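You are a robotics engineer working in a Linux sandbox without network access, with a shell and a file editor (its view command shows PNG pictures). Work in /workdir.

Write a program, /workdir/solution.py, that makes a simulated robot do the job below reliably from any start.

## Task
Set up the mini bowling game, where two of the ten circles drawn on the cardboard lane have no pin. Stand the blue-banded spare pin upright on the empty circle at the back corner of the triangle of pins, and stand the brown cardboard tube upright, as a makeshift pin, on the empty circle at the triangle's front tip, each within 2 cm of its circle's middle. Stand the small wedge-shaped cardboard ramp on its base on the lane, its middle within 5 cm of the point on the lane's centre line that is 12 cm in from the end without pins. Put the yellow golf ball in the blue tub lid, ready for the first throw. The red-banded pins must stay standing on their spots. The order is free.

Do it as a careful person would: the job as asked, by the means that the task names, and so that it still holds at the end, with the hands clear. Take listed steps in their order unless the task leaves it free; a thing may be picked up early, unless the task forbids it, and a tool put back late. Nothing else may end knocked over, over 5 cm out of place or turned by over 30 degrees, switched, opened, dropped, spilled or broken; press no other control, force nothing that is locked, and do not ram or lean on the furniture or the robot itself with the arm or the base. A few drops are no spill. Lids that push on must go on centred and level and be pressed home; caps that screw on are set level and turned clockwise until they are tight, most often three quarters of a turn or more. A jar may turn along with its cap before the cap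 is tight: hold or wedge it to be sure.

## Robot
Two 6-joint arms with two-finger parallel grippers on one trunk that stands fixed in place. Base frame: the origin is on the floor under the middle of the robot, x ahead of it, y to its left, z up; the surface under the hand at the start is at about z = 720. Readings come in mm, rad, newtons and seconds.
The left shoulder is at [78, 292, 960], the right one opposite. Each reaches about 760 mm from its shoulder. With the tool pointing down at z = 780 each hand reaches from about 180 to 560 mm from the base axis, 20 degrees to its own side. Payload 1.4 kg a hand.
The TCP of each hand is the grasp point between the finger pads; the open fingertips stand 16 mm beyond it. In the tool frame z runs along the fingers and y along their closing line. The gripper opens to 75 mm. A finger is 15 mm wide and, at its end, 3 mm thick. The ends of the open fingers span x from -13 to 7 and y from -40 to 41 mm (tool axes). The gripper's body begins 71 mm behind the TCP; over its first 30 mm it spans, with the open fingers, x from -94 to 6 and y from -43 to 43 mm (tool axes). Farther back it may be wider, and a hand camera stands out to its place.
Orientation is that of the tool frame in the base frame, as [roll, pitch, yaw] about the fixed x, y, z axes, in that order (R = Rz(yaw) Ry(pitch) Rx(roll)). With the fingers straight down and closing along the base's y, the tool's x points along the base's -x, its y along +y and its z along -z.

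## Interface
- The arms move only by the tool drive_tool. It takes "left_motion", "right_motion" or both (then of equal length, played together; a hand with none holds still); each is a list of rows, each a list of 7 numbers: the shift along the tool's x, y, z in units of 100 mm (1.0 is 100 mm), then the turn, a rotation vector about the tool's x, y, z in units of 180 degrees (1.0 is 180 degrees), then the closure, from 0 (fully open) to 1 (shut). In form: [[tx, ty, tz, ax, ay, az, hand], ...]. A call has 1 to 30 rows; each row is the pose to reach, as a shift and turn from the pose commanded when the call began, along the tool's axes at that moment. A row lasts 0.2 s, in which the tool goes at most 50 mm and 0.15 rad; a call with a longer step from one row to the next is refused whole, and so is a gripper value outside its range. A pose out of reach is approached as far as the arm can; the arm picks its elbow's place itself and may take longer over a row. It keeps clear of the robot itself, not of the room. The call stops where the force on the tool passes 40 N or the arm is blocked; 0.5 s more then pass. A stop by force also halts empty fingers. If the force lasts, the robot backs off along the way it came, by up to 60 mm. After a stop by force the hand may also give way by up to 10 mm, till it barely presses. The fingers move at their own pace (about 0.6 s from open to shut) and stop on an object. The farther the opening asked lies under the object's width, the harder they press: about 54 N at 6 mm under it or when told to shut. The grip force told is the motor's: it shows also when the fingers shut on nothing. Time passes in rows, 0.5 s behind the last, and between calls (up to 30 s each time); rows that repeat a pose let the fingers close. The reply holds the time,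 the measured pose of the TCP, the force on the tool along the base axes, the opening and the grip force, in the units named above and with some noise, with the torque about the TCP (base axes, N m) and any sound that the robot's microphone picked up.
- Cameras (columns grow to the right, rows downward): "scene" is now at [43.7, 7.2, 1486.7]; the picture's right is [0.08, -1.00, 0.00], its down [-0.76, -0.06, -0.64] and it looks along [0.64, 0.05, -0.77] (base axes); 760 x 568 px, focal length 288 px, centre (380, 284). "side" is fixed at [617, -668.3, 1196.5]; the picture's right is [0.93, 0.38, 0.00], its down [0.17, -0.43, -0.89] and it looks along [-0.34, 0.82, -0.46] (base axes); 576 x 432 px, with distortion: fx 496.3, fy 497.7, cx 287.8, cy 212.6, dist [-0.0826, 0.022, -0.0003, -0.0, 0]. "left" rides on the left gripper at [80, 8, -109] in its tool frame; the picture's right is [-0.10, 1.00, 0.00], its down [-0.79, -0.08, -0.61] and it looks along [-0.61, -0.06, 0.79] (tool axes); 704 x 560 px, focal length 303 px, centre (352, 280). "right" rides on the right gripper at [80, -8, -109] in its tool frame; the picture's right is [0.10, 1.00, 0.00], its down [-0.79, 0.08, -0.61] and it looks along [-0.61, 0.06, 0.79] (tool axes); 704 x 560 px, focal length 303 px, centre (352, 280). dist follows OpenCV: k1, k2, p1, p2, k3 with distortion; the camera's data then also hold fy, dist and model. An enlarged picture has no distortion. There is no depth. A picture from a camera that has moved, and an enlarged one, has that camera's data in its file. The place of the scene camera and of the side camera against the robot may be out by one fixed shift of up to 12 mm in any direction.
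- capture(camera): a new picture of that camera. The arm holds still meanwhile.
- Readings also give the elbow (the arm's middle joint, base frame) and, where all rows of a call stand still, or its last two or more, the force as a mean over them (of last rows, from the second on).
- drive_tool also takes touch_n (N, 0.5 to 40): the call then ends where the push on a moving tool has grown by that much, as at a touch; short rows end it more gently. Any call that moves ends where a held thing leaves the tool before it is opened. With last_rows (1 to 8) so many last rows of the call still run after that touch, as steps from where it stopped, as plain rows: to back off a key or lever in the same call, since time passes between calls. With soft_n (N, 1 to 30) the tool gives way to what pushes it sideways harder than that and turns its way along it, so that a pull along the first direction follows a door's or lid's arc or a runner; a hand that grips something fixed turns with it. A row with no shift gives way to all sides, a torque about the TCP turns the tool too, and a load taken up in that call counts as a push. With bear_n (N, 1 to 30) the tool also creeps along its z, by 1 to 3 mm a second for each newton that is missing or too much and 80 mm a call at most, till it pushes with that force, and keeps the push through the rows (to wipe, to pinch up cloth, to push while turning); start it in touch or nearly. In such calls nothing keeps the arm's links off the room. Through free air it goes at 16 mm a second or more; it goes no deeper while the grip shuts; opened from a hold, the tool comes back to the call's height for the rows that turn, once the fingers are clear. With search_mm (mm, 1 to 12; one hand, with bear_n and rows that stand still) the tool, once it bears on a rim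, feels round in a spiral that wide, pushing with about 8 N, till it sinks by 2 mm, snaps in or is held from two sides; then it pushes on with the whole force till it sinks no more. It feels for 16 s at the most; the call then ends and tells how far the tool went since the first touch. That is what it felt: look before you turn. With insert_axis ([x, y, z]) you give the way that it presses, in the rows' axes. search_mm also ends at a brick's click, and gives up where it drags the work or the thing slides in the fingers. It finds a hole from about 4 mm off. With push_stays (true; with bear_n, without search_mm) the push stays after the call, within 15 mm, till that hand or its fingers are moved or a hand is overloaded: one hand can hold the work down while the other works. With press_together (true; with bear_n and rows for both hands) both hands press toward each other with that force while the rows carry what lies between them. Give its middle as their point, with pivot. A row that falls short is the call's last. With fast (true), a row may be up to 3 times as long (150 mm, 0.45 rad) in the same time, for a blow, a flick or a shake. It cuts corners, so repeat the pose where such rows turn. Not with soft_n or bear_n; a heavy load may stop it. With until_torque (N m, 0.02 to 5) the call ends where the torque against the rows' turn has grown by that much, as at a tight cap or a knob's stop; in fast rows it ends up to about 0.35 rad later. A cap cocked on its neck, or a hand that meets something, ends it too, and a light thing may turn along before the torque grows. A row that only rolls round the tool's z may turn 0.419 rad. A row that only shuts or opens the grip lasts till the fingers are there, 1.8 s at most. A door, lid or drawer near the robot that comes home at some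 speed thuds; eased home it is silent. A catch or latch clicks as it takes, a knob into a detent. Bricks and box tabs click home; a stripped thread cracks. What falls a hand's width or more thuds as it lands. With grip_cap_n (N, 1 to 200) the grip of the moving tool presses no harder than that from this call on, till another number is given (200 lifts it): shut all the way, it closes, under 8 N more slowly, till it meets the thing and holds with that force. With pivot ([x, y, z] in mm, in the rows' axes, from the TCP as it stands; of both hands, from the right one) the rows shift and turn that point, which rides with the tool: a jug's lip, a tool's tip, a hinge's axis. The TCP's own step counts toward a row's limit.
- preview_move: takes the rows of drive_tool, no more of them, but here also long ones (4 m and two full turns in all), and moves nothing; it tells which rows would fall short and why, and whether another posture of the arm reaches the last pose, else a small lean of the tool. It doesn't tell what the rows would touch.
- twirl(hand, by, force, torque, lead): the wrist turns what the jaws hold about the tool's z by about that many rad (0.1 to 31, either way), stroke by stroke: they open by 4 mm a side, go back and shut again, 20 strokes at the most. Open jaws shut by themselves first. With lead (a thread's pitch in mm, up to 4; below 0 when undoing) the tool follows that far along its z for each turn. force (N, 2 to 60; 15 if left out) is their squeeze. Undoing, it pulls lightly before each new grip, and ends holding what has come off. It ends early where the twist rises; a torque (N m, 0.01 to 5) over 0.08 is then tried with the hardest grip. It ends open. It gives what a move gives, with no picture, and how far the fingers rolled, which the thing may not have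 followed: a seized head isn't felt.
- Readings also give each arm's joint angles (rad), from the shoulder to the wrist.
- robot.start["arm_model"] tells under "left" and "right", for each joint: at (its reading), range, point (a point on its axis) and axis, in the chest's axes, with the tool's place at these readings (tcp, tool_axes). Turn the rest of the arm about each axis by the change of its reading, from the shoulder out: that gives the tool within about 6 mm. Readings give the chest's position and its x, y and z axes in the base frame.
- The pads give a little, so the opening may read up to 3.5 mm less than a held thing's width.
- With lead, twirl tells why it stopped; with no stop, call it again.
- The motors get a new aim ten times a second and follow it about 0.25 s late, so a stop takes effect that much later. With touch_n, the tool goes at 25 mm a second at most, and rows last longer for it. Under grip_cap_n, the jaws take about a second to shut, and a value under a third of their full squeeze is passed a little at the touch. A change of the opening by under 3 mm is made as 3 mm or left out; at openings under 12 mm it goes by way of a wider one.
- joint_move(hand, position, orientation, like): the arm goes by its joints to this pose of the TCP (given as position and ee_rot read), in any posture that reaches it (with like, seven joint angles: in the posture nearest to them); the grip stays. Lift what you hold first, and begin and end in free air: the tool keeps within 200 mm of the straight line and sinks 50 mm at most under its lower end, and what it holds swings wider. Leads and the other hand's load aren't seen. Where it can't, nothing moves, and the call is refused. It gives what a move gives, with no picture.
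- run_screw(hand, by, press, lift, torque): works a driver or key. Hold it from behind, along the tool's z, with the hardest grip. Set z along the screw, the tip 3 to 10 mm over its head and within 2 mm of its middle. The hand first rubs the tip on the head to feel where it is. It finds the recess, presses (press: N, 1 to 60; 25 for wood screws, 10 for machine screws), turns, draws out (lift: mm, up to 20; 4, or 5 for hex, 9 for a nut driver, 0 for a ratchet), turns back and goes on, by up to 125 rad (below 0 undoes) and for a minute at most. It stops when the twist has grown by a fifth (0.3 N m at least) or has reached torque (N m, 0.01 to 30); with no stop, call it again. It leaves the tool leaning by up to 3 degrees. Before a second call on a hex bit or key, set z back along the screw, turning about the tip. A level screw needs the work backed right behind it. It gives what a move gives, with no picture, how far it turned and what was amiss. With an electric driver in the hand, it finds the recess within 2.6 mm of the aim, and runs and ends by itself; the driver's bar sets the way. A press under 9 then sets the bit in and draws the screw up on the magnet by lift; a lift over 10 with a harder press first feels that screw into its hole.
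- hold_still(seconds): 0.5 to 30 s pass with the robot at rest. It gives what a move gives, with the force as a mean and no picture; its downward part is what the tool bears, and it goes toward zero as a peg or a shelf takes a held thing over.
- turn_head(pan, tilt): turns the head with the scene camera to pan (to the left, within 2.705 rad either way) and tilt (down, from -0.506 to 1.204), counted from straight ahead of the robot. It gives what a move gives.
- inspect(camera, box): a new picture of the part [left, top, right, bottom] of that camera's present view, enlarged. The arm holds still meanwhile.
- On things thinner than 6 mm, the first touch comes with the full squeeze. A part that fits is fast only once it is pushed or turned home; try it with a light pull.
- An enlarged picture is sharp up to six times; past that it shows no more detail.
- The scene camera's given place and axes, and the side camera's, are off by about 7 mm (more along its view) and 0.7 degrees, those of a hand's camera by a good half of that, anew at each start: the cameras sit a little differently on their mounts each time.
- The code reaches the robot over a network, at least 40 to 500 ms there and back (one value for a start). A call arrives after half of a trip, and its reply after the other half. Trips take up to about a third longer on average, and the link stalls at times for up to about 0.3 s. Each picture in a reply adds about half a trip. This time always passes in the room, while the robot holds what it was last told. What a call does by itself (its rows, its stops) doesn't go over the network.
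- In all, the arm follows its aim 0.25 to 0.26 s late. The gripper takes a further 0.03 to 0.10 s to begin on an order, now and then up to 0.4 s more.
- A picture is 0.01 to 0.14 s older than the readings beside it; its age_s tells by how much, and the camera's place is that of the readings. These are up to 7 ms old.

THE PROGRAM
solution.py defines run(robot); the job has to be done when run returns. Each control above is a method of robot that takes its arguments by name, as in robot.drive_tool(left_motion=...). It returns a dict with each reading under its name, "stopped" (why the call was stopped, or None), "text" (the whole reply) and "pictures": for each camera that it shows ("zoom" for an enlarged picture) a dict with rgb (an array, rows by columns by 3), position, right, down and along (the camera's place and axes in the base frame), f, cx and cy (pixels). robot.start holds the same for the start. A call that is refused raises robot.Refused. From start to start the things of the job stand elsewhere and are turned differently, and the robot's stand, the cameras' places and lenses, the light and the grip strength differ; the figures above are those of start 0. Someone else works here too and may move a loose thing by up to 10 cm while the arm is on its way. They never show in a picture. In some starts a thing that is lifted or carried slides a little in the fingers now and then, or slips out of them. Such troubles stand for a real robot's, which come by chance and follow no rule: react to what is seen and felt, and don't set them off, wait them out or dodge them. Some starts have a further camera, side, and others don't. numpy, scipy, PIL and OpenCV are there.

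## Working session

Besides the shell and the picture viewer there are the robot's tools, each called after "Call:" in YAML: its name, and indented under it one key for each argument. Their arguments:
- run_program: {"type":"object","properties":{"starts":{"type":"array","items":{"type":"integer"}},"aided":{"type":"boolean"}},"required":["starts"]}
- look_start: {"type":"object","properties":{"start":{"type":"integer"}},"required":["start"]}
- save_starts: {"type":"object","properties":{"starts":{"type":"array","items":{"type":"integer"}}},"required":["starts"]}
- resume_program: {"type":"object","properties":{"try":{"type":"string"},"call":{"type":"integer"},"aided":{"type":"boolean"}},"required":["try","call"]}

Start 0 reads:
clock: 0.0
left_position: [278.3, 181.8, 1003.9]
left_ee_rot: [-3.136, -0.004, 3.14]
left_force: [0.5, 0.3, -0.6]
left_torque: [0.01, 0.01, -0.01]
left_width: 75.1
left_finger_force: 0.2
left_joint angles: [0.421, 0.063, 0.0, 1.667, 1.412, 1.564, 0.419]
left_elbow: [93.0, 284.8, 1223.0]
right_position: [270.7, -22.3, 919.9]
right_ee_rot: [3.132, -0.005, -3.138]
right_force: [-0.5, -0.5, 0.0]
right_torque: [0.0, -0.04, 0.01]
right_width: 75.1
right_finger_force: 0.0
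right_joint angles: [0.826, 0.419, 0.0, 1.557, 1.162, 1.562, 0.822]
right_elbow: [145.9, -206.0, 1201.0]
chest position: [-0.1, 0.0, 959.9]
chest axes: [[1.0, 0.0004, 0.0], [-0.0004, 1.0, 0.0], [0.0, 0.0, 1.0]]
head pan, tilt: [0.08, 0.873]
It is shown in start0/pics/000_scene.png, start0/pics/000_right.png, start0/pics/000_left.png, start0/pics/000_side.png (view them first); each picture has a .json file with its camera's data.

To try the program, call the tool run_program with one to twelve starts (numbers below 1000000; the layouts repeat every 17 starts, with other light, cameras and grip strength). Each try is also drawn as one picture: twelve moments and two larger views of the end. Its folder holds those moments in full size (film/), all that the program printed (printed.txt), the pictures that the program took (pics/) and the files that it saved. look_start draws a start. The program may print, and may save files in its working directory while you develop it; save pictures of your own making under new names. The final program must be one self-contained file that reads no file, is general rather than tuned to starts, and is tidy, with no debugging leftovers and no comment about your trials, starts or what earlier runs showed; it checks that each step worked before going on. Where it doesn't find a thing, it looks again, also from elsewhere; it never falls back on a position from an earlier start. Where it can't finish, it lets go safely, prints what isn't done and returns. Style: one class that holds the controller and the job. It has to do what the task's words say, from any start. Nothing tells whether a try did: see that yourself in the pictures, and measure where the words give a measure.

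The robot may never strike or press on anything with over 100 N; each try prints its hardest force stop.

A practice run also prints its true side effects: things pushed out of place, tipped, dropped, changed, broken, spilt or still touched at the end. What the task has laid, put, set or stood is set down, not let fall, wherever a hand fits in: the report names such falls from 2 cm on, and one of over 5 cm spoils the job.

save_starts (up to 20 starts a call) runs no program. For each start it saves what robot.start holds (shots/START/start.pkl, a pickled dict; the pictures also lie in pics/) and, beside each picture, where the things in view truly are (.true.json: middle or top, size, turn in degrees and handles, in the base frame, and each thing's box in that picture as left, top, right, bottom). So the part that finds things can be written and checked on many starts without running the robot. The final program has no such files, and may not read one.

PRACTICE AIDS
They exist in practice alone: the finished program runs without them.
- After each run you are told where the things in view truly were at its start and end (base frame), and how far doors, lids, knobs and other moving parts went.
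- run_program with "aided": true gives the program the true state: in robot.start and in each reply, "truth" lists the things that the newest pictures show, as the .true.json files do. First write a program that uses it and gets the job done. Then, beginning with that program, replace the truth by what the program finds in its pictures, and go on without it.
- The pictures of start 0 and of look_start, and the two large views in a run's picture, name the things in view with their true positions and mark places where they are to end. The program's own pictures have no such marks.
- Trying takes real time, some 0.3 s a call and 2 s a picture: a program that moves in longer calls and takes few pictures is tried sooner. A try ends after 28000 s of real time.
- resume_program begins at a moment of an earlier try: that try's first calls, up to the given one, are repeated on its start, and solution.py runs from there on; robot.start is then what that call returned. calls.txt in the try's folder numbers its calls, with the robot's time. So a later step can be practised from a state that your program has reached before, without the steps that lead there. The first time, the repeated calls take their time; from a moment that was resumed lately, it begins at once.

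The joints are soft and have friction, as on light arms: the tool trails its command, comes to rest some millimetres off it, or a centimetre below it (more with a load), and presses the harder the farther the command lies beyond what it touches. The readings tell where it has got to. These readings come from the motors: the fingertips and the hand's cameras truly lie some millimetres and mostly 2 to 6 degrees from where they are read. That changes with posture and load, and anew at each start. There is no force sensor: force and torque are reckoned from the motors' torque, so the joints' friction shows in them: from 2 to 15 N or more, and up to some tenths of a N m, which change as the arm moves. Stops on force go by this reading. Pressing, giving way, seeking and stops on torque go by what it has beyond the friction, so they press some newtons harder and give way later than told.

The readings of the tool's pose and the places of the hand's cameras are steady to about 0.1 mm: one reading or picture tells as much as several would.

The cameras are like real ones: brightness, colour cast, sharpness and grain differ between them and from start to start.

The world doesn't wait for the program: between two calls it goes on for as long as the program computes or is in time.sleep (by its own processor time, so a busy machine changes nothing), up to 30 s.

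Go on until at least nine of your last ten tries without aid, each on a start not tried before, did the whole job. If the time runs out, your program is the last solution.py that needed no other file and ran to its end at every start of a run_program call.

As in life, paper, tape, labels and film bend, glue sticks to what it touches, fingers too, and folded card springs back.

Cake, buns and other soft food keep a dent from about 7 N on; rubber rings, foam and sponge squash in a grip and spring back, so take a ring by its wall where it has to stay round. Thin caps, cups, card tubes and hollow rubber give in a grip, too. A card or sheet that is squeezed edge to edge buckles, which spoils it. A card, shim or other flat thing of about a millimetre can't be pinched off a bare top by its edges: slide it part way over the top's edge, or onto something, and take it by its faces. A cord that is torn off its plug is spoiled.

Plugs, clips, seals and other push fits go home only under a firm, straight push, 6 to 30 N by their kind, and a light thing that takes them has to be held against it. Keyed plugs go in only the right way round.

```bash
cd /workdir; ls -laR . | head -50; for f in start0/pics/*.json; do echo $f; cat $f; echo; done; nproc; free -g; python3 -V; pip list 2>/dev/null
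```

```text
.:
total 16
drwxr-xr-x  4 agent agent 4096 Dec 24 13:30 .
drwxr-xr-x 22 root  root  4096 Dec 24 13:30 ..
drwxr-xr-x  2 agent agent 4096 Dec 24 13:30 pics
drwxr-xr-x  3 agent agent 4096 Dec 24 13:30 start0

./pics:
total 8
drwxr-xr-x 2 agent agent 4096 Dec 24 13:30 .
drwxr-xr-x 4 agent agent 4096 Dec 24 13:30 ..

./start0:
total 12
drwxr-xr-x 3 agent agent 4096 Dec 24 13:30 .
drwxr-xr-x 4 agent agent 4096 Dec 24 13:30 ..
drwxr-xr-x 2 agent agent 4096 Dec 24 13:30 pics

./start0/pics:
total 1936
drwxr-xr-x 2 agent agent   4096 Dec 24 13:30 .
drwxr-xr-x 3 agent agent   4096 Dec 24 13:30 ..
-rw-r--r-- 1 agent agent    196 Jan  1  1970 000_left.json
-rw-r--r-- 1 agent agent 455326 Jan  1  1970 000_left.png
-rw-r--r-- 1 agent agent    196 Jan  1  1970 000_right.json
-rw-r--r-- 1 agent agent 580028 Jan  1  1970 000_right.png
-rw-r--r-- 1 agent agent    192 Jan  1  1970 000_scene.json
-rw-r--r-- 1 agent agent 584894 Jan  1  1970 000_scene.png
-rw-r--r-- 1 agent agent    271 Jan  1  1970 000_side.json
-rw-r--r-- 1 agent agent 329774 Jan  1  1970 000_side.png
start0/pics/000_left.json
{"position": [197.8, 190.5, 1113.8], "right": [0.0972, 0.9953, -0.0061], "down": [0.7891, -0.0733, 0.61], "along": [0.6066, -0.0641, -0.7925], "f": 303.4, "cx": 352.0, "cy": 280.0, "age_s": 0.105}
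start0/pics/000_right.json
{"position": [191.2, -31.9, 1028.4], "right": [-0.1026, 0.9947, 0.0085], "down": [0.7898, 0.0764, 0.6086], "along": [0.6047, 0.0692, -0.7934], "f": 303.4, "cx": 352.0, "cy": 280.0, "age_s": 0.097}
start0/pics/000_scene.json
{"position": [43.7, 7.2, 1486.7], "right": [0.0809, -0.9967, 0.0], "down": [-0.7632, -0.0619, -0.6432], "along": [0.6411, 0.052, -0.7657], "f": 288.5, "cx": 380.0, "cy": 284.0, "age_s": 0.114}
start0/pics/000_side.json
{"position": [617.0, -668.3, 1196.5], "right": [0.9259, 0.3779, 0.0], "down": [0.1746, -0.4279, -0.8868], "along": [-0.3351, 0.821, -0.4622], "f": 496.3, "cx": 287.8, "cy": 212.6, "fy": 497.7, "dist": [-0.0826, 0.022, -0.0003, -0.0, 0], "model": "radial", "age_s": 0.096}
2
               total        used        free      shared  buff/cache   available
Mem:               3           0           3           0           0           3
Swap:              0           0           0
Python 3.13.15
```

View /workdir/start0/pics/000_scene.png

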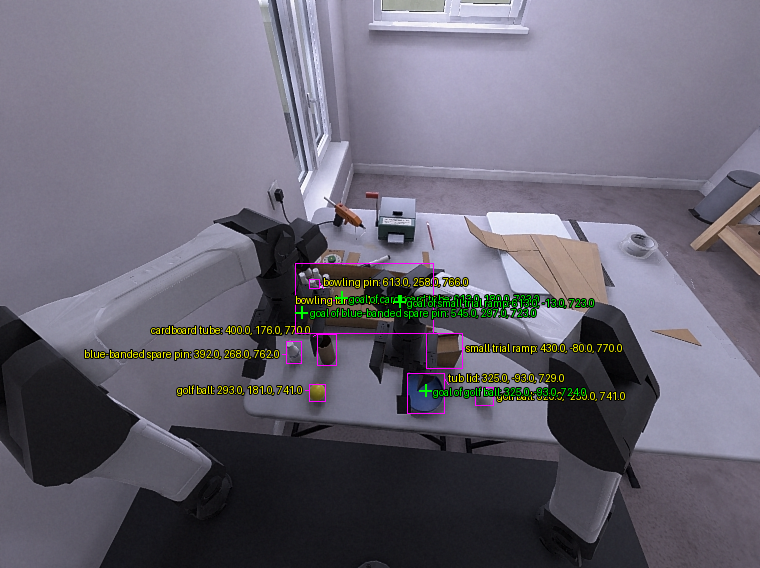

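View /workdir/start0/pics/000_right.png

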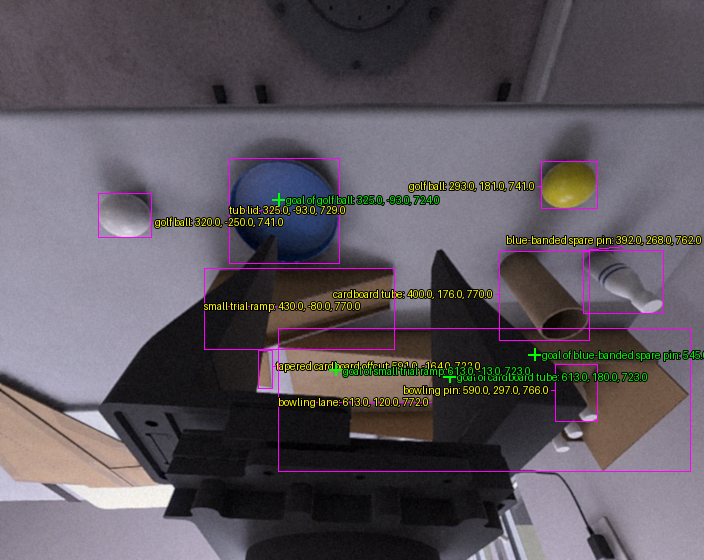

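View /workdir/start0/pics/000_left.png

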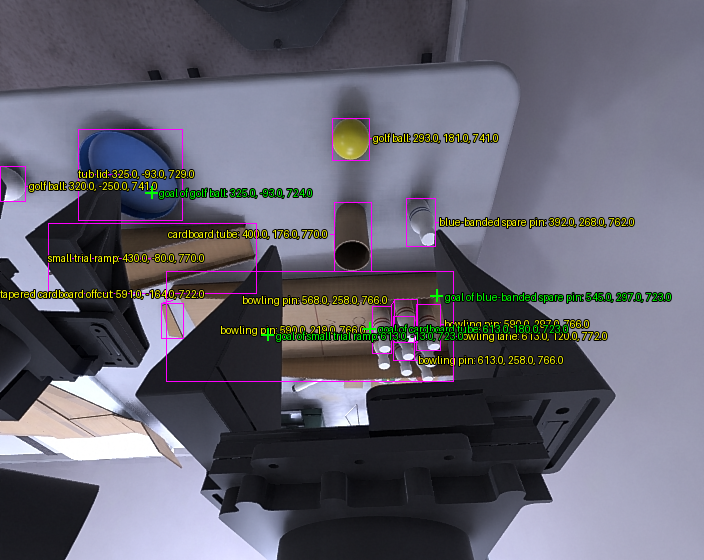

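View /workdir/start0/pics/000_side.png

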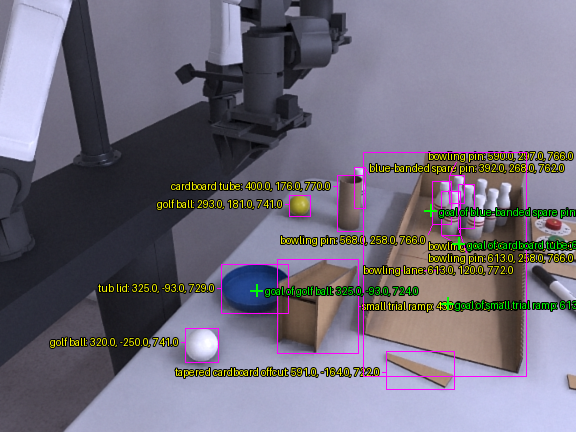

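Call:
save_starts:
  starts: [0,1,2,3,4,5,6,7,8,9,10,11,12,13,14,15,16]

```text
shots/0: start.pkl, pics/000_scene.true.json, pics/000_right.true.json, pics/000_left.true.json, pics/000_side.true.json
shots/1: start.pkl, pics/000_scene.true.json, pics/000_right.true.json, pics/000_left.true.json, pics/000_side.true.json
shots/2: start.pkl, pics/000_scene.true.json, pics/000_right.true.json, pics/000_left.true.json, pics/000_side.true.json
shots/3: start.pkl, pics/000_scene.true.json, pics/000_right.true.json, pics/000_left.true.json, pics/000_side.true.json
shots/4: start.pkl, pics/000_scene.true.json, pics/000_right.true.json, pics/000_left.true.json, pics/000_side.true.json
shots/5: start.pkl, pics/000_scene.true.json, pics/000_right.true.json, pics/000_left.true.json, pics/000_side.true.json
shots/6: start.pkl, pics/000_scene.true.json, pics/000_right.true.json, pics/000_left.true.json, pics/000_side.true.json
shots/7: start.pkl, pics/000_scene.true.json, pics/000_right.true.json, pics/000_left.true.json, pics/000_side.true.json
shots/8: start.pkl, pics/000_scene.true.json, pics/000_right.true.json, pics/000_left.true.json, pics/000_side.true.json
shots/9: start.pkl, pics/000_scene.true.json, pics/000_right.true.json, pics/000_left.true.json, pics/000_side.true.json
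shots/10: start.pkl, pics/000_scene.true.json, pics/000_right.true.json, pics/000_left.true.json, pics/000_side.true.json
shots/11: start.pkl, pics/000_scene.true.json, pics/000_right.true.json, pics/000_left.true.json, pics/000_side.true.json
shots/12: start.pkl, pics/000_scene.true.json, pics/000_right.true.json, pics/000_left.true.json, pics/000_side.true.json
shots/13: start.pkl, pics/000_scene.true.json, pics/000_right.true.json, pics/000_left.true.json, pics/000_side.true.json
shots/14: start.pkl, pics/000_scene.true.json, pics/000_right.true.json, pics/000_left.true.json, pics/000_side.true.json
shots/15: start.pkl, pics/000_scene.true.json, pics/000_right.true.json, pics/000_left.true.json, pics/000_side.true.json
shots/16: start.pkl, pics/000_scene.true.json, pics/000_right.true.json, pics/000_left.true.json, pics/000_side.true.json
```

```bash
cd /workdir; ls -R shots | head -60; python3 -c "
import numpy, scipy, cv2, PIL; print(numpy.__version__, scipy.__version__, cv2.__version__, PIL.__version__)
import matplotlib"
```

```text
shots:
0
1
10
11
12
13
14
15
16
2
3
4
5
6
7
8
9

shots/0:
pics
start.pkl

shots/0/pics:
000_left.json
000_left.png
000_left.true.json
000_right.json
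000_right.png
000_right.true.json
000_scene.json
000_scene.png
000_scene.true.json
000_side.json
000_side.png
000_side.true.json

shots/1:
pics
start.pkl

shots/1/pics:
000_left.json
000_left.png
000_left.true.json
000_right.json
000_right.png
000_right.true.json
000_scene.json
000_scene.png
000_scene.true.json
000_side.json
000_side.png
000_side.true.json

shots/10:
pics
start.pkl

shots/10/pics:
2.3.5 1.16.1 4.12.0 12.3.0Traceback (most recent call last):
  File "<string>", line 3, in <module>
    import matplotlib
ModuleNotFoundError: No module named 'matplotlib'
```

```bash
cd /workdir; cat shots/0/pics/000_side.true.json; echo; python3 -c "
import pickle
s=pickle.load(open('shots/0/start.pkl','rb'))
for k,v in s.items():
    if k=='pictures':
        for c,p in v.items(): print(c,{a:(b if a!='rgb' else b.shape) for a,b in p.items()})
    else: print(k,repr(v))
"
```

```text
{"time_s": 0.0, "things": [{"name": "blue-banded spare pin", "centre": [392.0, 268.0, 762.0], "size": [30.0, 29.0, 85.0], "yaw": 108.0, "tilt": 0, "foot_top_z": [720.0, 805.0], "box": [354, 167, 365, 208]}, {"name": "left corner spot", "top": [545.0, 297.0, 723.0], "size": [36.0, 36.0], "yaw": 90.0}, {"name": "cardboard tube", "centre": [400.0, 176.0, 770.0], "size": [44.0, 42.0, 100.0], "yaw": 13.0, "tilt": 0, "foot_top_z": [720.0, 820.0], "box": [337, 175, 363, 231]}, {"name": "front pin spot", "top": [613.0, 180.0, 723.0], "size": [36.0, 36.0], "yaw": 90.0}, {"name": "small trial ramp", "centre": [430.0, -80.0, 770.0], "size": [210.0, 57.0, 101.0], "yaw": 90.0, "tilt": 0, "foot_top_z": [720.0, 821.0], "box": [277, 259, 358, 353]}, {"name": "head of the lane", "top": [613.0, -13.0, 723.0], "size": [240.0, 160.0], "yaw": 90.0}, {"name": "golf ball", "centre": [293.0, 181.0, 741.0], "size": [43.0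, 43.0, 43.0], "yaw": 108.0, "tilt": 0, "foot_top_z": [720.0, 763.0], "box": [289, 195, 310, 216]}, {"name": "blue tub lid", "top": [325.0, -93.0, 724.0], "size": [90.0, 90.0], "yaw": 1.0}, {"name": "tub lid", "centre": [325.0, -93.0, 729.0], "size": [110.0, 108.0, 18.0], "yaw": 1.0, "tilt": 0, "foot_top_z": [720.0, 738.0], "box": [221, 264, 288, 313]}, {"name": "golf ball", "centre": [320.0, -250.0, 741.0], "size": [43.0, 43.0, 43.0], "yaw": 90.0, "tilt": 0, "foot_top_z": [720.0, 763.0], "box": [185, 328, 218, 362]}, {"name": "bowling pin", "centre": [568.0, 258.0, 766.0], "size": [30.0, 29.0, 85.0], "yaw": -70.0, "tilt": 0, "foot_top_z": [723.0, 808.0], "box": [432, 181, 451, 224]}, {"name": "bowling pin", "centre": [590.0, 219.0, 766.0], "size": [30.0, 29.0, 85.0], "yaw": 170.0, "tilt": 0, "foot_top_z": [723.0, 808.0], "box": [441, 191, 460, 235]}, {"name": "tapered cardboard offcut", "centre": [591.0, -164.0, 722.0], "size": [90.0, 25.0, 3.0], "yaw": 170.0, "tilt": 0, "foot_top_z": [720.0, 723.0], "box": [386, 351, 454, 389]}, {"name": "bowling pin", "centre": [590.0, 297.0, 766.0], "size": [30.0, 29.0, 85.0], "yaw": 50.0, "tilt": 0, "foot_top_z": [723.0, 808.0], "box": [449, 175, 464, 203]}, {"name": "bowling pin", "centre": [613.0, 258.0, 766.0], "size": [30.0, 29.0, 85.0], "yaw": -110.0, "tilt": 0, "foot_top_z": [723.0, 808.0], "box": [458, 184, 474, 228]}, {"name": "bowling lane", "centre": [613.0, 120.0, 772.0], "size": [490.0, 210.0, 105.0], "yaw": 90.0, "tilt": 0, "foot_top_z": [720.0, 825.0], "box": [363, 152, 526, 376]}]}
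stopped None
text 'clock: 0.0\nleft_position: [278.3, 181.8, 1003.9]\nleft_ee_rot: [-3.136, -0.004, 3.14]\nleft_force: [0.5, 0.3, -0.6]\nleft_torque: [0.01, 0.01, -0.01]\nleft_width: 75.1\nleft_finger_force: 0.2\nleft_joint angles: [0.421, 0.063, 0.0, 1.667, 1.412, 1.564, 0.419]\nleft_elbow: [93.0, 284.8, 1223.0]\nright_position: [270.7, -22.3, 919.9]\nright_ee_rot: [3.132, -0.005, -3.138]\nright_force: [-0.5, -0.5, 0.0]\nright_torque: [0.0, -0.04, 0.01]\nright_width: 75.1\nright_finger_force: 0.0\nright_joint angles: [0.826, 0.419, 0.0, 1.557, 1.162, 1.562, 0.822]\nright_elbow: [145.9, -206.0, 1201.0]\nchest position: [-0.1, 0.0, 959.9]\nchest axes: [[1.0, 0.0004, 0.0], [-0.0004, 1.0, 0.0], [0.0, 0.0, 1.0]]\nhead pan, tilt: [0.08, 0.873]'
clock 0.0
left_position [278.3, 181.8, 1003.9]
left_ee_rot [-3.136, -0.004, 3.14]
left_force [0.5, 0.3, -0.6]
left_torque [0.01, 0.01, -0.01]
left_width 75.1
left_finger_force 0.2
left_joint angles [0.421, 0.063, 0.0, 1.667, 1.412, 1.564, 0.419]
left_elbow [93.0, 284.8, 1223.0]
right_position [270.7, -22.3, 919.9]
right_ee_rot [3.132, -0.005, -3.138]
right_force [-0.5, -0.5, 0.0]
right_torque [0.0, -0.04, 0.01]
right_width 75.1
right_finger_force 0.0
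right_joint angles [0.826, 0.419, 0.0, 1.557, 1.162, 1.562, 0.822]
right_elbow [145.9, -206.0, 1201.0]
chest position [-0.1, 0.0, 959.9]
chest axes [[1.0, 0.0004, 0.0], [-0.0004, 1.0, 0.0], [0.0, 0.0, 1.0]]
head pan, tilt [0.08, 0.873]
scene {'position': array([  43.7,    7.2, 1486.7]), 'right': array([ 0.0809, -0.9967,  0.    ]), 'down': array([-0.7632, -0.0619, -0.6432]), 'along': array([ 0.6411,  0.052 , -0.7657]), 'f': 288.5, 'cx': 380.0, 'cy': 284.0, 'age_s': 0.114, 'rgb': (568, 760, 3)}
right {'position': array([ 191.2,  -31.9, 1028.4]), 'right': array([-0.1026,  0.9947,  0.0085]), 'down': array([0.7898, 0.0764, 0.6086]), 'along': array([ 0.6047,  0.0692, -0.7934]), 'f': 303.4, 'cx': 352.0, 'cy': 280.0, 'age_s': 0.097, 'rgb': (560, 704, 3)}
left {'position': array([ 197.8,  190.5, 1113.8]), 'right': array([ 0.0972,  0.9953, -0.0061]), 'down': array([ 0.7891, -0.0733,  0.61  ]), 'along': array([ 0.6066, -0.0641, -0.7925]), 'f': 303.4, 'cx': 352.0, 'cy': 280.0, 'age_s': 0.105, 'rgb': (560, 704, 3)}
side {'position': array([ 617. , -668.3, 1196.5]), 'right': array([0.9259, 0.3779, 0.    ]), 'down': array([ 0.1746, -0.4279, -0.8868]), 'along': array([-0.3351,  0.821 , -0.4622]), 'f': 496.3, 'cx': 287.8, 'cy': 212.6, 'fy': 497.7, 'dist': array([-0.0826,  0.022 , -0.0003, -0.    ,  0.    ]), 'model': 'radial', 'age_s': 0.096, 'rgb': (432, 576, 3)}
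arm_model {'left': {'at': [0.4201, 0.06301, 0.0, 1.66627, 1.41249, 1.56434, 0.41836], 'range': [[-2.58309, 3.01942], [-1.53589, 2.05949], [0.0, 0.0], [0.03491, 3.05433], [-1.53589, 1.53589], [0.03491, 3.10669], [-2.05949, 2.05949]], 'point': [[60.0, 300.0, -40.9], [78.3, 291.8, 0.0], [78.3, 291.8, 0.0], [93.4, 285.0, 263.5], [323.0, 182.5, 284.0], [359.0, 166.4, 210.0], [322.9, 182.3, 174.7]], 'axis': [[0.0, 0.0, -1.0], [0.4079, 0.913, 0.0], [0.0, 0.0, 0.0], [0.4079, 0.913, 0.0], [0.4079, 0.913, 0.0], [0.913, -0.4079, -0.0003], [0.0029, 0.0058, 1.0]], 'slides': [False, False, False, False, False, False, False], 'tcp': [278.5, 181.7, 43.9], 'tool_axes': [[-1.0, 0.0017, 0.0029], [0.0017, 1.0, -0.0058], [-0.0029, -0.0058, -1.0]]}, 'right': {'at': [0.82519, 0.4187, 0.0, 1.55736, 1.16291, 1.56172, 0.82153], 'range': [[-2.58309, 3.01942], [-1.53589, 2.05949], [0.0, 0.0], [0.03491, 3.05433], [-1.53589, 1.53589], [0.03491, 3.10669], [-2.05949, 2.05949]], 'point': [[60.0, -300.0, -40.9], [73.6, -285.3, 0.0], [73.6, -285.3, 0.0], [146.4, -206.4, 241.2], [315.2, -23.6, 199.8], [342.1, 5.5, 125.9], [315.2, -23.2, 90.5]], 'axis': [[0.0, 0.0, 1.0], [-0.7346, 0.6785, 0.0], [0.0, 0.0, 0.0], [-0.7346, 0.6785, 0.0], [-0.7346, 0.6785, 0.0], [-0.6785, -0.7346, -0.0027], [-0.0049, 0.0082, -1.0]], 'slides': [False, False, False, False, False, False, False], 'tcp': [270.5, -22.3, -40.3], 'tool_axes': [[-1.0, -0.0037, 0.0048], [-0.0037, 1.0, 0.0082], [-0.0049, 0.0082, -1.0]]}}
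```

```bash
cd /workdir; mkdir -p dev; cat > dev/summ.py <<'E'
import json,glob,pickle,sys
for s in range(17):
    T={}
    for f in glob.glob(f'shots/{s}/pics/*.true.json'):
        for t in json.load(open(f))['things']:
            p=t.get('centre',t.get('top'))
            T[(t['name'],tuple(p))]=t
    st=pickle.load(open(f'shots/{s}/start.pkl','rb'))
    print('==',s,st['left_position'],st['right_position'],st['head pan, tilt'],st['chest position'],list(st['pictures']), st['pictures']['scene']['position'], st['pictures']['scene']['f'], st['pictures']['left']['f'])
    for k in sorted(T):
        t=T[k]
        if k[0]=='bowling pin': continue
        print('   ',k[0],k[1],t['size'],t['yaw'],t.get('tilt'),t.get('foot_top_z'))
    print('    pins',[k[1][:2] for k in sorted(T) if k[0]=='bowling pin'])
E
python3 dev/summ.py
```

```text
== 0 [278.3, 181.8, 1003.9] [270.7, -22.3, 919.9] [0.08, 0.873] [-0.1, 0.0, 959.9] ['scene', 'right', 'left', 'side'] [  43.7    7.2 1486.7] 288.5 303.4
    blue tub lid (325.0, -93.0, 724.0) [90.0, 90.0] 1.0 None None
    blue-banded spare pin (392.0, 268.0, 762.0) [30.0, 29.0, 85.0] 108.0 0 [720.0, 805.0]
    bowling lane (613.0, 120.0, 772.0) [490.0, 210.0, 105.0] 90.0 0 [720.0, 825.0]
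    cardboard tube (400.0, 176.0, 770.0) [44.0, 42.0, 100.0] 13.0 0 [720.0, 820.0]
    front pin spot (613.0, 180.0, 723.0) [36.0, 36.0] 90.0 None None
    golf ball (293.0, 181.0, 741.0) [43.0, 43.0, 43.0] 108.0 0 [720.0, 763.0]
    golf ball (320.0, -250.0, 741.0) [43.0, 43.0, 43.0] 90.0 0 [720.0, 763.0]
    head of the lane (613.0, -13.0, 723.0) [240.0, 160.0] 90.0 None None
    left corner spot (545.0, 297.0, 723.0) [36.0, 36.0] 90.0 None None
    small trial ramp (430.0, -80.0, 770.0) [210.0, 57.0, 101.0] 90.0 0 [720.0, 821.0]
    tapered cardboard offcut (591.0, -164.0, 722.0) [90.0, 25.0, 3.0] 170.0 0 [720.0, 723.0]
    tub lid (325.0, -93.0, 729.0) [110.0, 108.0, 18.0] 1.0 0 [720.0, 738.0]
    pins [(568.0, 258.0), (590.0, 219.0), (590.0, 297.0), (613.0, 258.0)]
== 1 [328.4, 220.3, 940.5] [319.9, -91.9, 920.2] [0.028, 0.965] [0.0, 0.1, 960.0] ['scene', 'right', 'left', 'side'] [  37.3    2.3 1478.7] 356.3 303.4
    blue tub lid (338.0, -148.0, 724.0) [90.0, 90.0] -4.0 None None
    blue-banded spare pin (367.0, 243.0, 762.0) [30.0, 29.0, 85.0] 81.0 0 [720.0, 805.0]
    bowling lane (613.0, 120.0, 772.0) [490.0, 210.0, 105.0] 90.0 0 [720.0, 825.0]
    cardboard tube (364.0, 159.0, 770.0) [44.0, 42.0, 100.0] 15.0 0 [720.0, 820.0]
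    front pin spot (613.0, 180.0, 723.0) [36.0, 36.0] 90.0 None None
    golf ball (320.0, -250.0, 741.0) [43.0, 43.0, 43.0] 90.0 0 [720.0, 763.0]
    golf ball (355.0, 42.0, 741.0) [43.0, 43.0, 43.0] 90.0 0 [720.0, 763.0]
    head of the lane (613.0, -13.0, 723.0) [240.0, 160.0] 90.0 None None
    left corner spot (545.0, 297.0, 723.0) [36.0, 36.0] 90.0 None None
    small trial ramp (447.0, -70.0, 770.0) [210.0, 57.0, 101.0] -86.0 0 [720.0, 821.0]
    tapered cardboard offcut (591.0, -164.0, 722.0) [90.0, 25.0, 3.0] 170.0 0 [720.0, 723.0]
    tub lid (338.0, -148.0, 729.0) [110.0, 108.0, 18.0] -4.0 0 [720.0, 738.0]
    pins [(568.0, 258.0), (590.0, 219.0), (590.0, 297.0), (613.0, 258.0)]
== 2 [315.3, 238.0, 1006.1] [323.0, -79.9, 948.8] [0.098, 1.201] [0.1, -0.1, 959.9] ['scene', 'right', 'left', 'side'] [  16.9    6.2 1461.3] 367.0 303.4
    blue tub lid (225.0, -84.0, 724.0) [90.0, 90.0] 88.0 None None
    blue-banded spare pin (345.0, 248.0, 762.0) [30.0, 29.0, 85.0] -106.0 0 [720.0, 805.0]
    cardboard tube (354.0, 154.0, 770.0) [44.0, 42.0, 100.0] 109.0 0 [720.0, 820.0]
    front pin spot (563.0, 180.0, 723.0) [36.0, 36.0] 90.0 None None
    golf ball (270.0, -250.0, 741.0) [43.0, 43.0, 43.0] 90.0 0 [720.0, 763.0]
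    golf ball (377.0, 67.0, 741.0) [43.0, 43.0, 43.0] 140.0 0 [720.0, 763.0]
    head of the lane (563.0, -13.0, 723.0) [240.0, 160.0] 90.0 None None
    small trial ramp (395.0, -109.0, 770.0) [210.0, 57.0, 101.0] -98.0 0 [720.0, 821.0]
    tapered cardboard offcut (541.0, -165.0, 722.0) [90.0, 25.0, 3.0] 170.0 0 [720.0, 723.0]
    tub lid (225.0, -84.0, 729.0) [110.0, 108.0, 18.0] 88.0 0 [720.0, 738.0]
    pins [(518.0, 258.0), (540.0, 219.0), (541.0, 297.0), (563.0, 258.0), (586.0, 219.0), (586.0, 297.0)]
== 3 [413.4, 364.4, 919.4] [330.2, -52.7, 919.1] [0.091, 1.201] [0.0, 0.1, 959.8] ['scene', 'right', 'left', 'side'] [  17.     5.7 1461.4] 304.1 303.4
    blue tub lid (246.0, -90.0, 724.0) [90.0, 90.0] 125.0 None None
    blue-banded spare pin (345.0, 272.0, 762.0) [30.0, 29.0, 85.0] 33.0 0 [720.0, 805.0]
    cardboard tube (341.0, 196.0, 770.0) [44.0, 42.0, 100.0] 73.0 0 [720.0, 820.0]
    front pin spot (563.0, 180.0, 723.0) [36.0, 36.0] 90.0 None None
    golf ball (224.0, 127.0, 741.0) [43.0, 43.0, 43.0] 65.0 0 [720.0, 763.0]
    golf ball (270.0, -250.0, 741.0) [43.0, 43.0, 43.0] 90.0 0 [720.0, 763.0]
    head of the lane (563.0, -13.0, 723.0) [240.0, 160.0] 90.0 None None
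    left corner spot (496.0, 297.0, 723.0) [36.0, 36.0] 90.0 None None
    small trial ramp (392.0, -46.0, 770.0) [210.0, 57.0, 101.0] 104.0 0 [720.0, 821.0]
    tub lid (246.0, -90.0, 729.0) [110.0, 108.0, 18.0] 125.0 0 [720.0, 738.0]
    pins [(518.0, 258.0), (540.0, 219.0), (541.0, 297.0), (563.0, 258.0), (586.0, 297.0), (608.0, 258.0)]
== 4 [300.6, 252.9, 976.8] [270.3, -42.5, 957.2] [0.183, 1.119] [-0.0, -0.0, 960.1] ['scene', 'right', 'left', 'side'] [  23.3   12.8 1466.8] 338.4 303.4
    blue tub lid (283.0, -112.0, 724.0) [90.0, 90.0] -94.0 None None
    blue-banded spare pin (378.0, 255.0, 762.0) [30.0, 29.0, 85.0] 88.0 0 [720.0, 805.0]
    bowling lane (613.0, 120.0, 772.0) [490.0, 210.0, 105.0] 90.0 0 [720.0, 825.0]
    cardboard tube (387.0, 194.0, 770.0) [44.0, 42.0, 100.0] -65.0 0 [720.0, 820.0]
    front pin spot (613.0, 180.0, 723.0) [36.0, 36.0] 90.0 None None
    golf ball (311.0, 115.0, 741.0) [43.0, 43.0, 43.0] 69.0 0 [720.0, 763.0]
    golf ball (320.0, -250.0, 741.0) [43.0, 43.0, 43.0] 90.0 0 [720.0, 763.0]
    head of the lane (613.0, -13.0, 723.0) [240.0, 160.0] 90.0 None None
    small trial ramp (439.0, -52.0, 770.0) [210.0, 57.0, 101.0] 81.0 0 [720.0, 821.0]
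    tub lid (283.0, -112.0, 729.0) [110.0, 108.0, 18.0] -94.0 0 [720.0, 738.0]
    pins [(568.0, 258.0), (590.0, 219.0), (591.0, 297.0), (613.0, 258.0), (636.0, 219.0), (636.0, 297.0)]
== 5 [409.4, 330.2, 919.6] [266.6, -54.6, 981.2] [0.155, 1.141] [-0.1, 0.0, 960.1] ['scene', 'right', 'left', 'side'] [  21.8   10.6 1465.3] 313.3 303.4
    blue tub lid (243.0, -144.0, 724.0) [90.0, 90.0] -87.0 None None
    blue-banded spare pin (361.0, 267.0, 762.0) [30.0, 29.0, 85.0] 65.0 0 [720.0, 805.0]
    cardboard tube (343.0, 185.0, 770.0) [44.0, 42.0, 100.0] -25.0 0 [720.0, 820.0]
    front pin spot (563.0, 180.0, 723.0) [36.0, 36.0] 90.0 None None
    golf ball (213.0, 89.0, 741.0) [43.0, 43.0, 43.0] -173.0 0 [720.0, 763.0]
    head of the lane (563.0, -13.0, 723.0) [240.0, 160.0] 90.0 None None
    left corner spot (495.0, 297.0, 723.0) [36.0, 36.0] 90.0 None None
    small trial ramp (399.0, 15.0, 770.0) [210.0, 57.0, 101.0] 82.0 0 [720.0, 821.0]
    tub lid (243.0, -144.0, 729.0) [110.0, 108.0, 18.0] -87.0 0 [720.0, 738.0]
    pins [(518.0, 258.0), (540.0, 219.0), (540.0, 297.0), (563.0, 258.0), (585.0, 219.0), (585.0, 297.0), (608.0, 258.0)]
== 6 [300.1, 257.6, 1007.0] [329.1, -56.8, 919.7] [0.435, 1.124] [-0.1, -0.2, 959.9] ['scene', 'right', 'left', 'side'] [  17.6   29.5 1466.5] 283.5 303.4
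    blue tub lid (303.0, -79.0, 724.0) [90.0, 90.0] 17.0 None None
    blue-banded spare pin (368.0, 258.0, 762.0) [30.0, 29.0, 85.0] 167.0 0 [720.0, 805.0]
    bowling lane (613.0, 120.0, 772.0) [490.0, 210.0, 105.0] 90.0 0 [720.0, 825.0]
    cardboard tube (372.0, 168.0, 770.0) [44.0, 42.0, 100.0] -66.0 0 [720.0, 820.0]
    front pin spot (613.0, 180.0, 723.0) [36.0, 36.0] 90.0 None None
    golf ball (320.0, -250.0, 741.0) [43.0, 43.0, 43.0] 90.0 0 [720.0, 763.0]
    golf ball (393.0, 83.0, 741.0) [43.0, 43.0, 43.0] 73.0 0 [720.0, 763.0]
    head of the lane (613.0, -13.0, 723.0) [240.0, 160.0] 90.0 None None
    small trial ramp (430.0, -80.0, 770.0) [210.0, 57.0, 101.0] 90.0 0 [720.0, 821.0]
    tapered cardboard offcut (591.0, -165.0, 722.0) [90.0, 25.0, 3.0] 170.0 0 [720.0, 723.0]
    tub lid (303.0, -79.0, 729.0) [110.0, 108.0, 18.0] 17.0 0 [720.0, 738.0]
    pins [(568.0, 258.0), (590.0, 219.0), (591.0, 297.0), (613.0, 258.0), (636.0, 297.0)]
== 7 [356.0, 314.2, 961.5] [323.9, -65.8, 919.5] [0.016, 1.091] [-0.2, 0.2, 960.0] ['scene', 'right', 'left', 'side'] [2.7100e+01 1.3000e+00 1.4688e+03] 391.0 303.4
    blue tub lid (312.0, -113.0, 724.0) [90.0, 90.0] -72.0 None None
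    blue-banded spare pin (364.0, 266.0, 762.0) [30.0, 29.0, 85.0] 130.0 0 [720.0, 805.0]
    cardboard tube (374.0, 191.0, 770.0) [44.0, 42.0, 100.0] 140.0 0 [720.0, 820.0]
    front pin spot (613.0, 180.0, 723.0) [36.0, 36.0] 90.0 None None
    golf ball (255.0, 185.0, 741.0) [43.0, 43.0, 43.0] 139.0 0 [720.0, 763.0]
    golf ball (320.0, -250.0, 741.0) [43.0, 43.0, 43.0] 90.0 0 [720.0, 763.0]
    head of the lane (613.0, -13.0, 723.0) [240.0, 160.0] 90.0 None None
    small trial ramp (430.0, -80.0, 770.0) [210.0, 57.0, 101.0] 90.0 0 [720.0, 821.0]
    tapered cardboard offcut (591.0, -164.0, 722.0) [90.0, 25.0, 3.0] 170.0 0 [720.0, 723.0]
    tub lid (312.0, -113.0, 729.0) [110.0, 108.0, 18.0] -72.0 0 [720.0, 738.0]
    pins [(568.0, 258.0), (590.0, 219.0), (590.0, 297.0), (613.0, 258.0), (635.0, 219.0), (635.0, 297.0)]
== 8 [299.7, 254.6, 951.3] [269.8, -36.4, 949.0] [0.403, 1.127] [0.2, 0.1, 960.0] ['scene', 'right', 'left', 'side'] [  18.2   27.4 1466.2] 307.2 303.4
    blue tub lid (285.0, -55.0, 724.0) [90.0, 90.0] -138.0 None None
    blue-banded spare pin (375.0, 246.0, 762.0) [30.0, 29.0, 85.0] -89.0 0 [720.0, 805.0]
    bowling lane (613.0, 120.0, 772.0) [490.0, 210.0, 105.0] 90.0 0 [720.0, 825.0]
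    cardboard tube (376.0, 187.0, 770.0) [44.0, 42.0, 100.0] 93.0 0 [720.0, 820.0]
    front pin spot (613.0, 180.0, 723.0) [36.0, 36.0] 90.0 None None
    golf ball (253.0, 99.0, 741.0) [43.0, 43.0, 43.0] -14.0 0 [720.0, 763.0]
    golf ball (320.0, -250.0, 741.0) [43.0, 43.0, 43.0] 90.0 0 [720.0, 763.0]
    head of the lane (613.0, -13.0, 723.0) [240.0, 160.0] 90.0 None None
    small trial ramp (453.0, -7.0, 770.0) [210.0, 57.0, 101.0] 87.0 0 [720.0, 821.0]
    tub lid (285.0, -55.0, 729.0) [110.0, 108.0, 18.0] -138.0 0 [720.0, 738.0]
    pins [(568.0, 258.0), (590.0, 219.0), (590.0, 297.0), (613.0, 258.0), (635.0, 219.0), (635.0, 297.0)]
== 9 [302.2, 337.1, 1012.8] [272.2, 4.6, 919.6] [-0.133, 1.189] [0.1, -0.1, 960.0] ['scene', 'right', 'left', 'side'] [  17.7   -8.6 1462.1] 310.9 303.4
    blue tub lid (233.0, -57.0, 724.0) [90.0, 90.0] 1.0 None None
    blue-banded spare pin (311.0, 319.0, 762.0) [30.0, 29.0, 85.0] 23.0 0 [720.0, 805.0]
    cardboard tube (317.0, 209.0, 770.0) [44.0, 42.0, 100.0] -40.0 0 [720.0, 820.0]
    front pin spot (563.0, 230.0, 723.0) [36.0, 36.0] 90.0 None None
    golf ball (230.0, 141.0, 741.0) [43.0, 43.0, 43.0] -66.0 0 [720.0, 763.0]
    golf ball (270.0, -200.0, 741.0) [43.0, 43.0, 43.0] 90.0 0 [720.0, 763.0]
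    head of the lane (563.0, 37.0, 723.0) [240.0, 160.0] 90.0 None None
    small trial ramp (380.0, -91.0, 770.0) [210.0, 57.0, 101.0] 108.0 0 [720.0, 821.0]
    tapered cardboard offcut (541.0, -115.0, 722.0) [90.0, 25.0, 3.0] 170.0 0 [720.0, 723.0]
    tub lid (233.0, -57.0, 729.0) [110.0, 108.0, 18.0] 1.0 0 [720.0, 738.0]
    pins [(518.0, 308.0), (540.0, 269.0), (541.0, 347.0), (563.0, 308.0), (586.0, 269.0), (586.0, 347.0)]
== 10 [315.4, 327.3, 1019.9] [273.0, -13.5, 918.9] [0.431, 0.915] [-0.2, 0.1, 960.0] ['scene', 'right', 'left', 'side'] [  33.    36.4 1482.9] 390.2 303.4
    blue tub lid (361.0, -4.0, 724.0) [90.0, 90.0] 179.0 None None
    blue-banded spare pin (441.0, 325.0, 762.0) [30.0, 29.0, 85.0] -116.0 0 [720.0, 805.0]
    cardboard tube (423.0, 222.0, 770.0) [44.0, 42.0, 100.0] 169.0 0 [720.0, 820.0]
    front pin spot (663.0, 230.0, 723.0) [36.0, 36.0] 90.0 None None
    golf ball (318.0, 133.0, 741.0) [43.0, 43.0, 43.0] 49.0 0 [720.0, 763.0]
    golf ball (370.0, -200.0, 741.0) [43.0, 43.0, 43.0] 90.0 0 [720.0, 763.0]
    head of the lane (663.0, 37.0, 723.0) [240.0, 160.0] 90.0 None None
    left corner spot (595.0, 347.0, 723.0) [36.0, 36.0] 90.0 None None
    small trial ramp (480.0, -30.0, 770.0) [210.0, 57.0, 101.0] 90.0 0 [720.0, 821.0]
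    tapered cardboard offcut (641.0, -114.0, 722.0) [90.0, 25.0, 3.0] 170.0 0 [720.0, 723.0]
    tub lid (361.0, -4.0, 729.0) [110.0, 108.0, 18.0] 179.0 0 [720.0, 738.0]
    pins [(618.0, 308.0), (640.0, 269.0), (640.0, 347.0), (663.0, 308.0)]
== 11 [287.9, 303.0, 984.1] [273.4, -19.0, 945.6] [-0.038, 1.175] [0.0, -0.0, 960.0] ['scene', 'right', 'left', 'side'] [  19.4   -2.4 1463. ] 343.8 303.4
    blue tub lid (299.0, -17.0, 724.0) [90.0, 90.0] 152.0 None None
    blue-banded spare pin (374.0, 327.0, 762.0) [30.0, 29.0, 85.0] 171.0 0 [720.0, 805.0]
    cardboard tube (393.0, 224.0, 770.0) [44.0, 42.0, 100.0] 19.0 0 [720.0, 820.0]
    front pin spot (613.0, 230.0, 723.0) [36.0, 36.0] 90.0 None None
    golf ball (320.0, -200.0, 741.0) [43.0, 43.0, 43.0] 90.0 0 [720.0, 763.0]
    golf ball (329.0, 109.0, 741.0) [43.0, 43.0, 43.0] 166.0 0 [720.0, 763.0]
    head of the lane (613.0, 37.0, 723.0) [240.0, 160.0] 90.0 None None
    left corner spot (546.0, 347.0, 723.0) [36.0, 36.0] 90.0 None None
    small trial ramp (429.0, -58.0, 770.0) [210.0, 57.0, 101.0] 93.0 0 [720.0, 821.0]
    tapered cardboard offcut (591.0, -115.0, 722.0) [90.0, 25.0, 3.0] 170.0 0 [720.0, 723.0]
    tub lid (299.0, -17.0, 729.0) [110.0, 108.0, 18.0] 152.0 0 [720.0, 738.0]
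    pins [(568.0, 308.0), (590.0, 269.0), (591.0, 347.0), (613.0, 308.0), (636.0, 269.0)]
== 12 [276.5, 283.9, 987.9] [329.3, -51.6, 919.6] [0.541, 1.103] [-0.1, 0.1, 960.1] ['scene', 'right', 'left', 'side'] [  15.7   37.1 1467.9] 288.6 303.4
    blue tub lid (257.0, -64.0, 724.0) [90.0, 90.0] 65.0 None None
    blue-banded spare pin (327.0, 322.0, 762.0) [30.0, 29.0, 85.0] 169.0 0 [720.0, 805.0]
    cardboard tube (311.0, 218.0, 770.0) [44.0, 42.0, 100.0] 58.0 0 [720.0, 820.0]
    front pin spot (563.0, 230.0, 723.0) [36.0, 36.0] 90.0 None None
    golf ball (270.0, -200.0, 741.0) [43.0, 43.0, 43.0] 90.0 0 [720.0, 763.0]
    golf ball (356.0, 143.0, 741.0) [43.0, 43.0, 43.0] 54.0 0 [720.0, 763.0]
    head of the lane (563.0, 37.0, 723.0) [240.0, 160.0] 90.0 None None
    left corner spot (496.0, 347.0, 723.0) [36.0, 36.0] 90.0 None None
    small trial ramp (380.0, -30.0, 770.0) [210.0, 57.0, 101.0] 90.0 0 [720.0, 821.0]
    tapered cardboard offcut (541.0, -115.0, 722.0) [90.0, 25.0, 3.0] 170.0 0 [720.0, 723.0]
    tub lid (257.0, -64.0, 729.0) [110.0, 108.0, 18.0] 65.0 0 [720.0, 738.0]
    pins [(518.0, 308.0), (540.0, 269.0), (541.0, 347.0), (563.0, 308.0), (586.0, 269.0)]
== 13 [314.6, 241.1, 1017.5] [273.1, -18.1, 918.9] [0.22, 1.066] [0.1, 0.2, 959.9] ['scene', 'right', 'left', 'side'] [  27.4   16.5 1470.7] 288.0 303.4
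    blue tub lid (344.0, -26.0, 724.0) [90.0, 90.0] 103.0 None None
    blue-banded spare pin (429.0, 324.0, 762.0) [30.0, 29.0, 85.0] 146.0 0 [720.0, 805.0]
    bowling lane (663.0, 170.0, 772.0) [490.0, 210.0, 105.0] 90.0 0 [720.0, 825.0]
    cardboard tube (448.0, 246.0, 770.0) [44.0, 42.0, 100.0] 48.0 0 [720.0, 820.0]
    front pin spot (663.0, 230.0, 723.0) [36.0, 36.0] 90.0 None None
    golf ball (316.0, 192.0, 741.0) [43.0, 43.0, 43.0] 87.0 0 [720.0, 763.0]
    golf ball (370.0, -200.0, 741.0) [43.0, 43.0, 43.0] 90.0 0 [720.0, 763.0]
    head of the lane (663.0, 37.0, 723.0) [240.0, 160.0] 90.0 None None
    small trial ramp (506.0, -103.0, 770.0) [210.0, 57.0, 101.0] -94.0 0 [720.0, 821.0]
    tapered cardboard offcut (641.0, -114.0, 722.0) [90.0, 25.0, 3.0] 170.0 0 [720.0, 723.0]
    tub lid (344.0, -26.0, 729.0) [110.0, 108.0, 18.0] 103.0 0 [720.0, 738.0]
    pins [(618.0, 308.0), (640.0, 269.0), (640.0, 347.0), (663.0, 308.0)]
== 14 [304.9, 252.1, 979.9] [271.5, -29.0, 919.1] [-0.227, 1.164] [0.2, -0.0, 960.0] ['scene', 'right', 'left', 'side'] [  18.9  -14.9 1463.8] 283.5 303.4
    blue tub lid (319.0, -10.0, 724.0) [90.0, 90.0] 75.0 None None
    blue-banded spare pin (385.0, 273.0, 762.0) [30.0, 29.0, 85.0] 165.0 0 [720.0, 805.0]
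    bowling lane (613.0, 120.0, 772.0) [490.0, 210.0, 105.0] 90.0 0 [720.0, 825.0]
    cardboard tube (392.0, 185.0, 770.0) [44.0, 42.0, 100.0] 15.0 0 [720.0, 820.0]
    front pin spot (613.0, 180.0, 723.0) [36.0, 36.0] 90.0 None None
    golf ball (314.0, 148.0, 741.0) [43.0, 43.0, 43.0] 32.0 0 [720.0, 763.0]
    golf ball (320.0, -250.0, 741.0) [43.0, 43.0, 43.0] 90.0 0 [720.0, 763.0]
    head of the lane (613.0, -13.0, 723.0) [240.0, 160.0] 90.0 None None
    small trial ramp (430.0, -80.0, 770.0) [210.0, 57.0, 101.0] 90.0 0 [720.0, 821.0]
    tub lid (319.0, -10.0, 729.0) [110.0, 108.0, 18.0] 75.0 0 [720.0, 738.0]
    pins [(568.0, 258.0), (590.0, 219.0), (590.0, 297.0), (613.0, 258.0), (635.0, 219.0), (635.0, 297.0)]
== 15 [337.1, 269.3, 946.9] [270.4, -33.1, 919.1] [0.002, 1.201] [-0.1, 0.2, 960.0] ['scene', 'right', 'left', 'side'] [1.7300e+01 1.0000e-01 1.4614e+03] 290.4 303.4
    blue tub lid (247.0, -132.0, 724.0) [90.0, 90.0] -114.0 None None
    blue-banded spare pin (335.0, 274.0, 762.0) [30.0, 29.0, 85.0] 107.0 0 [720.0, 805.0]
    bowling lane (563.0, 120.0, 772.0) [490.0, 210.0, 105.0] 90.0 0 [720.0, 825.0]
    cardboard tube (316.0, 151.0, 770.0) [44.0, 42.0, 100.0] 134.0 0 [720.0, 820.0]
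    front pin spot (563.0, 180.0, 723.0) [36.0, 36.0] 90.0 None None
    golf ball (231.0, 134.0, 741.0) [43.0, 43.0, 43.0] 167.0 0 [720.0, 763.0]
    golf ball (270.0, -250.0, 741.0) [43.0, 43.0, 43.0] 90.0 0 [720.0, 763.0]
    head of the lane (563.0, -13.0, 723.0) [240.0, 160.0] 90.0 None None
    small trial ramp (404.0, -173.0, 770.0) [210.0, 57.0, 101.0] 91.0 0 [720.0, 821.0]
    tub lid (247.0, -132.0, 729.0) [110.0, 108.0, 18.0] -114.0 0 [720.0, 738.0]
    pins [(518.0, 258.0), (540.0, 219.0), (540.0, 297.0), (563.0, 258.0), (585.0, 219.0), (585.0, 297.0)]
== 16 [327.3, 223.7, 949.4] [273.0, -19.7, 919.6] [0.099, 1.066] [0.1, 0.0, 960.0] ['scene', 'right', 'left', 'side'] [  28.7    7.5 1470.6] 358.4 303.4
    blue tub lid (341.0, -100.0, 724.0) [90.0, 90.0] 178.0 None None
    blue-banded spare pin (410.0, 306.0, 762.0) [30.0, 29.0, 85.0] -41.0 0 [720.0, 805.0]
    bowling lane (663.0, 170.0, 772.0) [490.0, 210.0, 105.0] 90.0 0 [720.0, 825.0]
    cardboard tube (398.0, 200.0, 770.0) [44.0, 42.0, 100.0] -80.0 0 [720.0, 820.0]
    front pin spot (663.0, 230.0, 723.0) [36.0, 36.0] 90.0 None None
    golf ball (370.0, -200.0, 741.0) [43.0, 43.0, 43.0] 90.0 0 [720.0, 763.0]
    golf ball (409.0, 60.0, 741.0) [43.0, 43.0, 43.0] -79.0 0 [720.0, 763.0]
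    head of the lane (663.0, 37.0, 723.0) [240.0, 160.0] 90.0 None None
    left corner spot (596.0, 347.0, 723.0) [36.0, 36.0] 90.0 None None
    small trial ramp (496.0, 53.0, 770.0) [210.0, 57.0, 101.0] 82.0 0 [720.0, 821.0]
    tub lid (341.0, -100.0, 729.0) [110.0, 108.0, 18.0] 178.0 0 [720.0, 738.0]
    pins [(618.0, 308.0), (640.0, 269.0), (641.0, 347.0), (663.0, 308.0), (686.0, 269.0)]
```

```bash
cd /workdir; cat > dev/mont.py <<'E'
import pickle,numpy as np,cv2
S=[pickle.load(open(f'shots/{s}/start.pkl','rb')) for s in range(17)]
for cam in ['side','scene','left','right']:
    ims=[cv2.resize(s['pictures'][cam]['rgb'],(576,432),interpolation=cv2.INTER_AREA) for s in S]
    for i,im in enumerate(ims): cv2.putText(im,str(i),(5,25),0,0.9,(255,255,0),2)
    ims.append(np.zeros_like(ims[0]))
    for k in range(2):
        g=np.vstack([np.hstack(ims[k*9+r*3:k*9+r*3+3]) for r in range(3)])
        cv2.imwrite(f'dev/m_{cam}{k}.png',g[...,::-1])
E
python3 dev/mont.py
```

```text
(no output)
```

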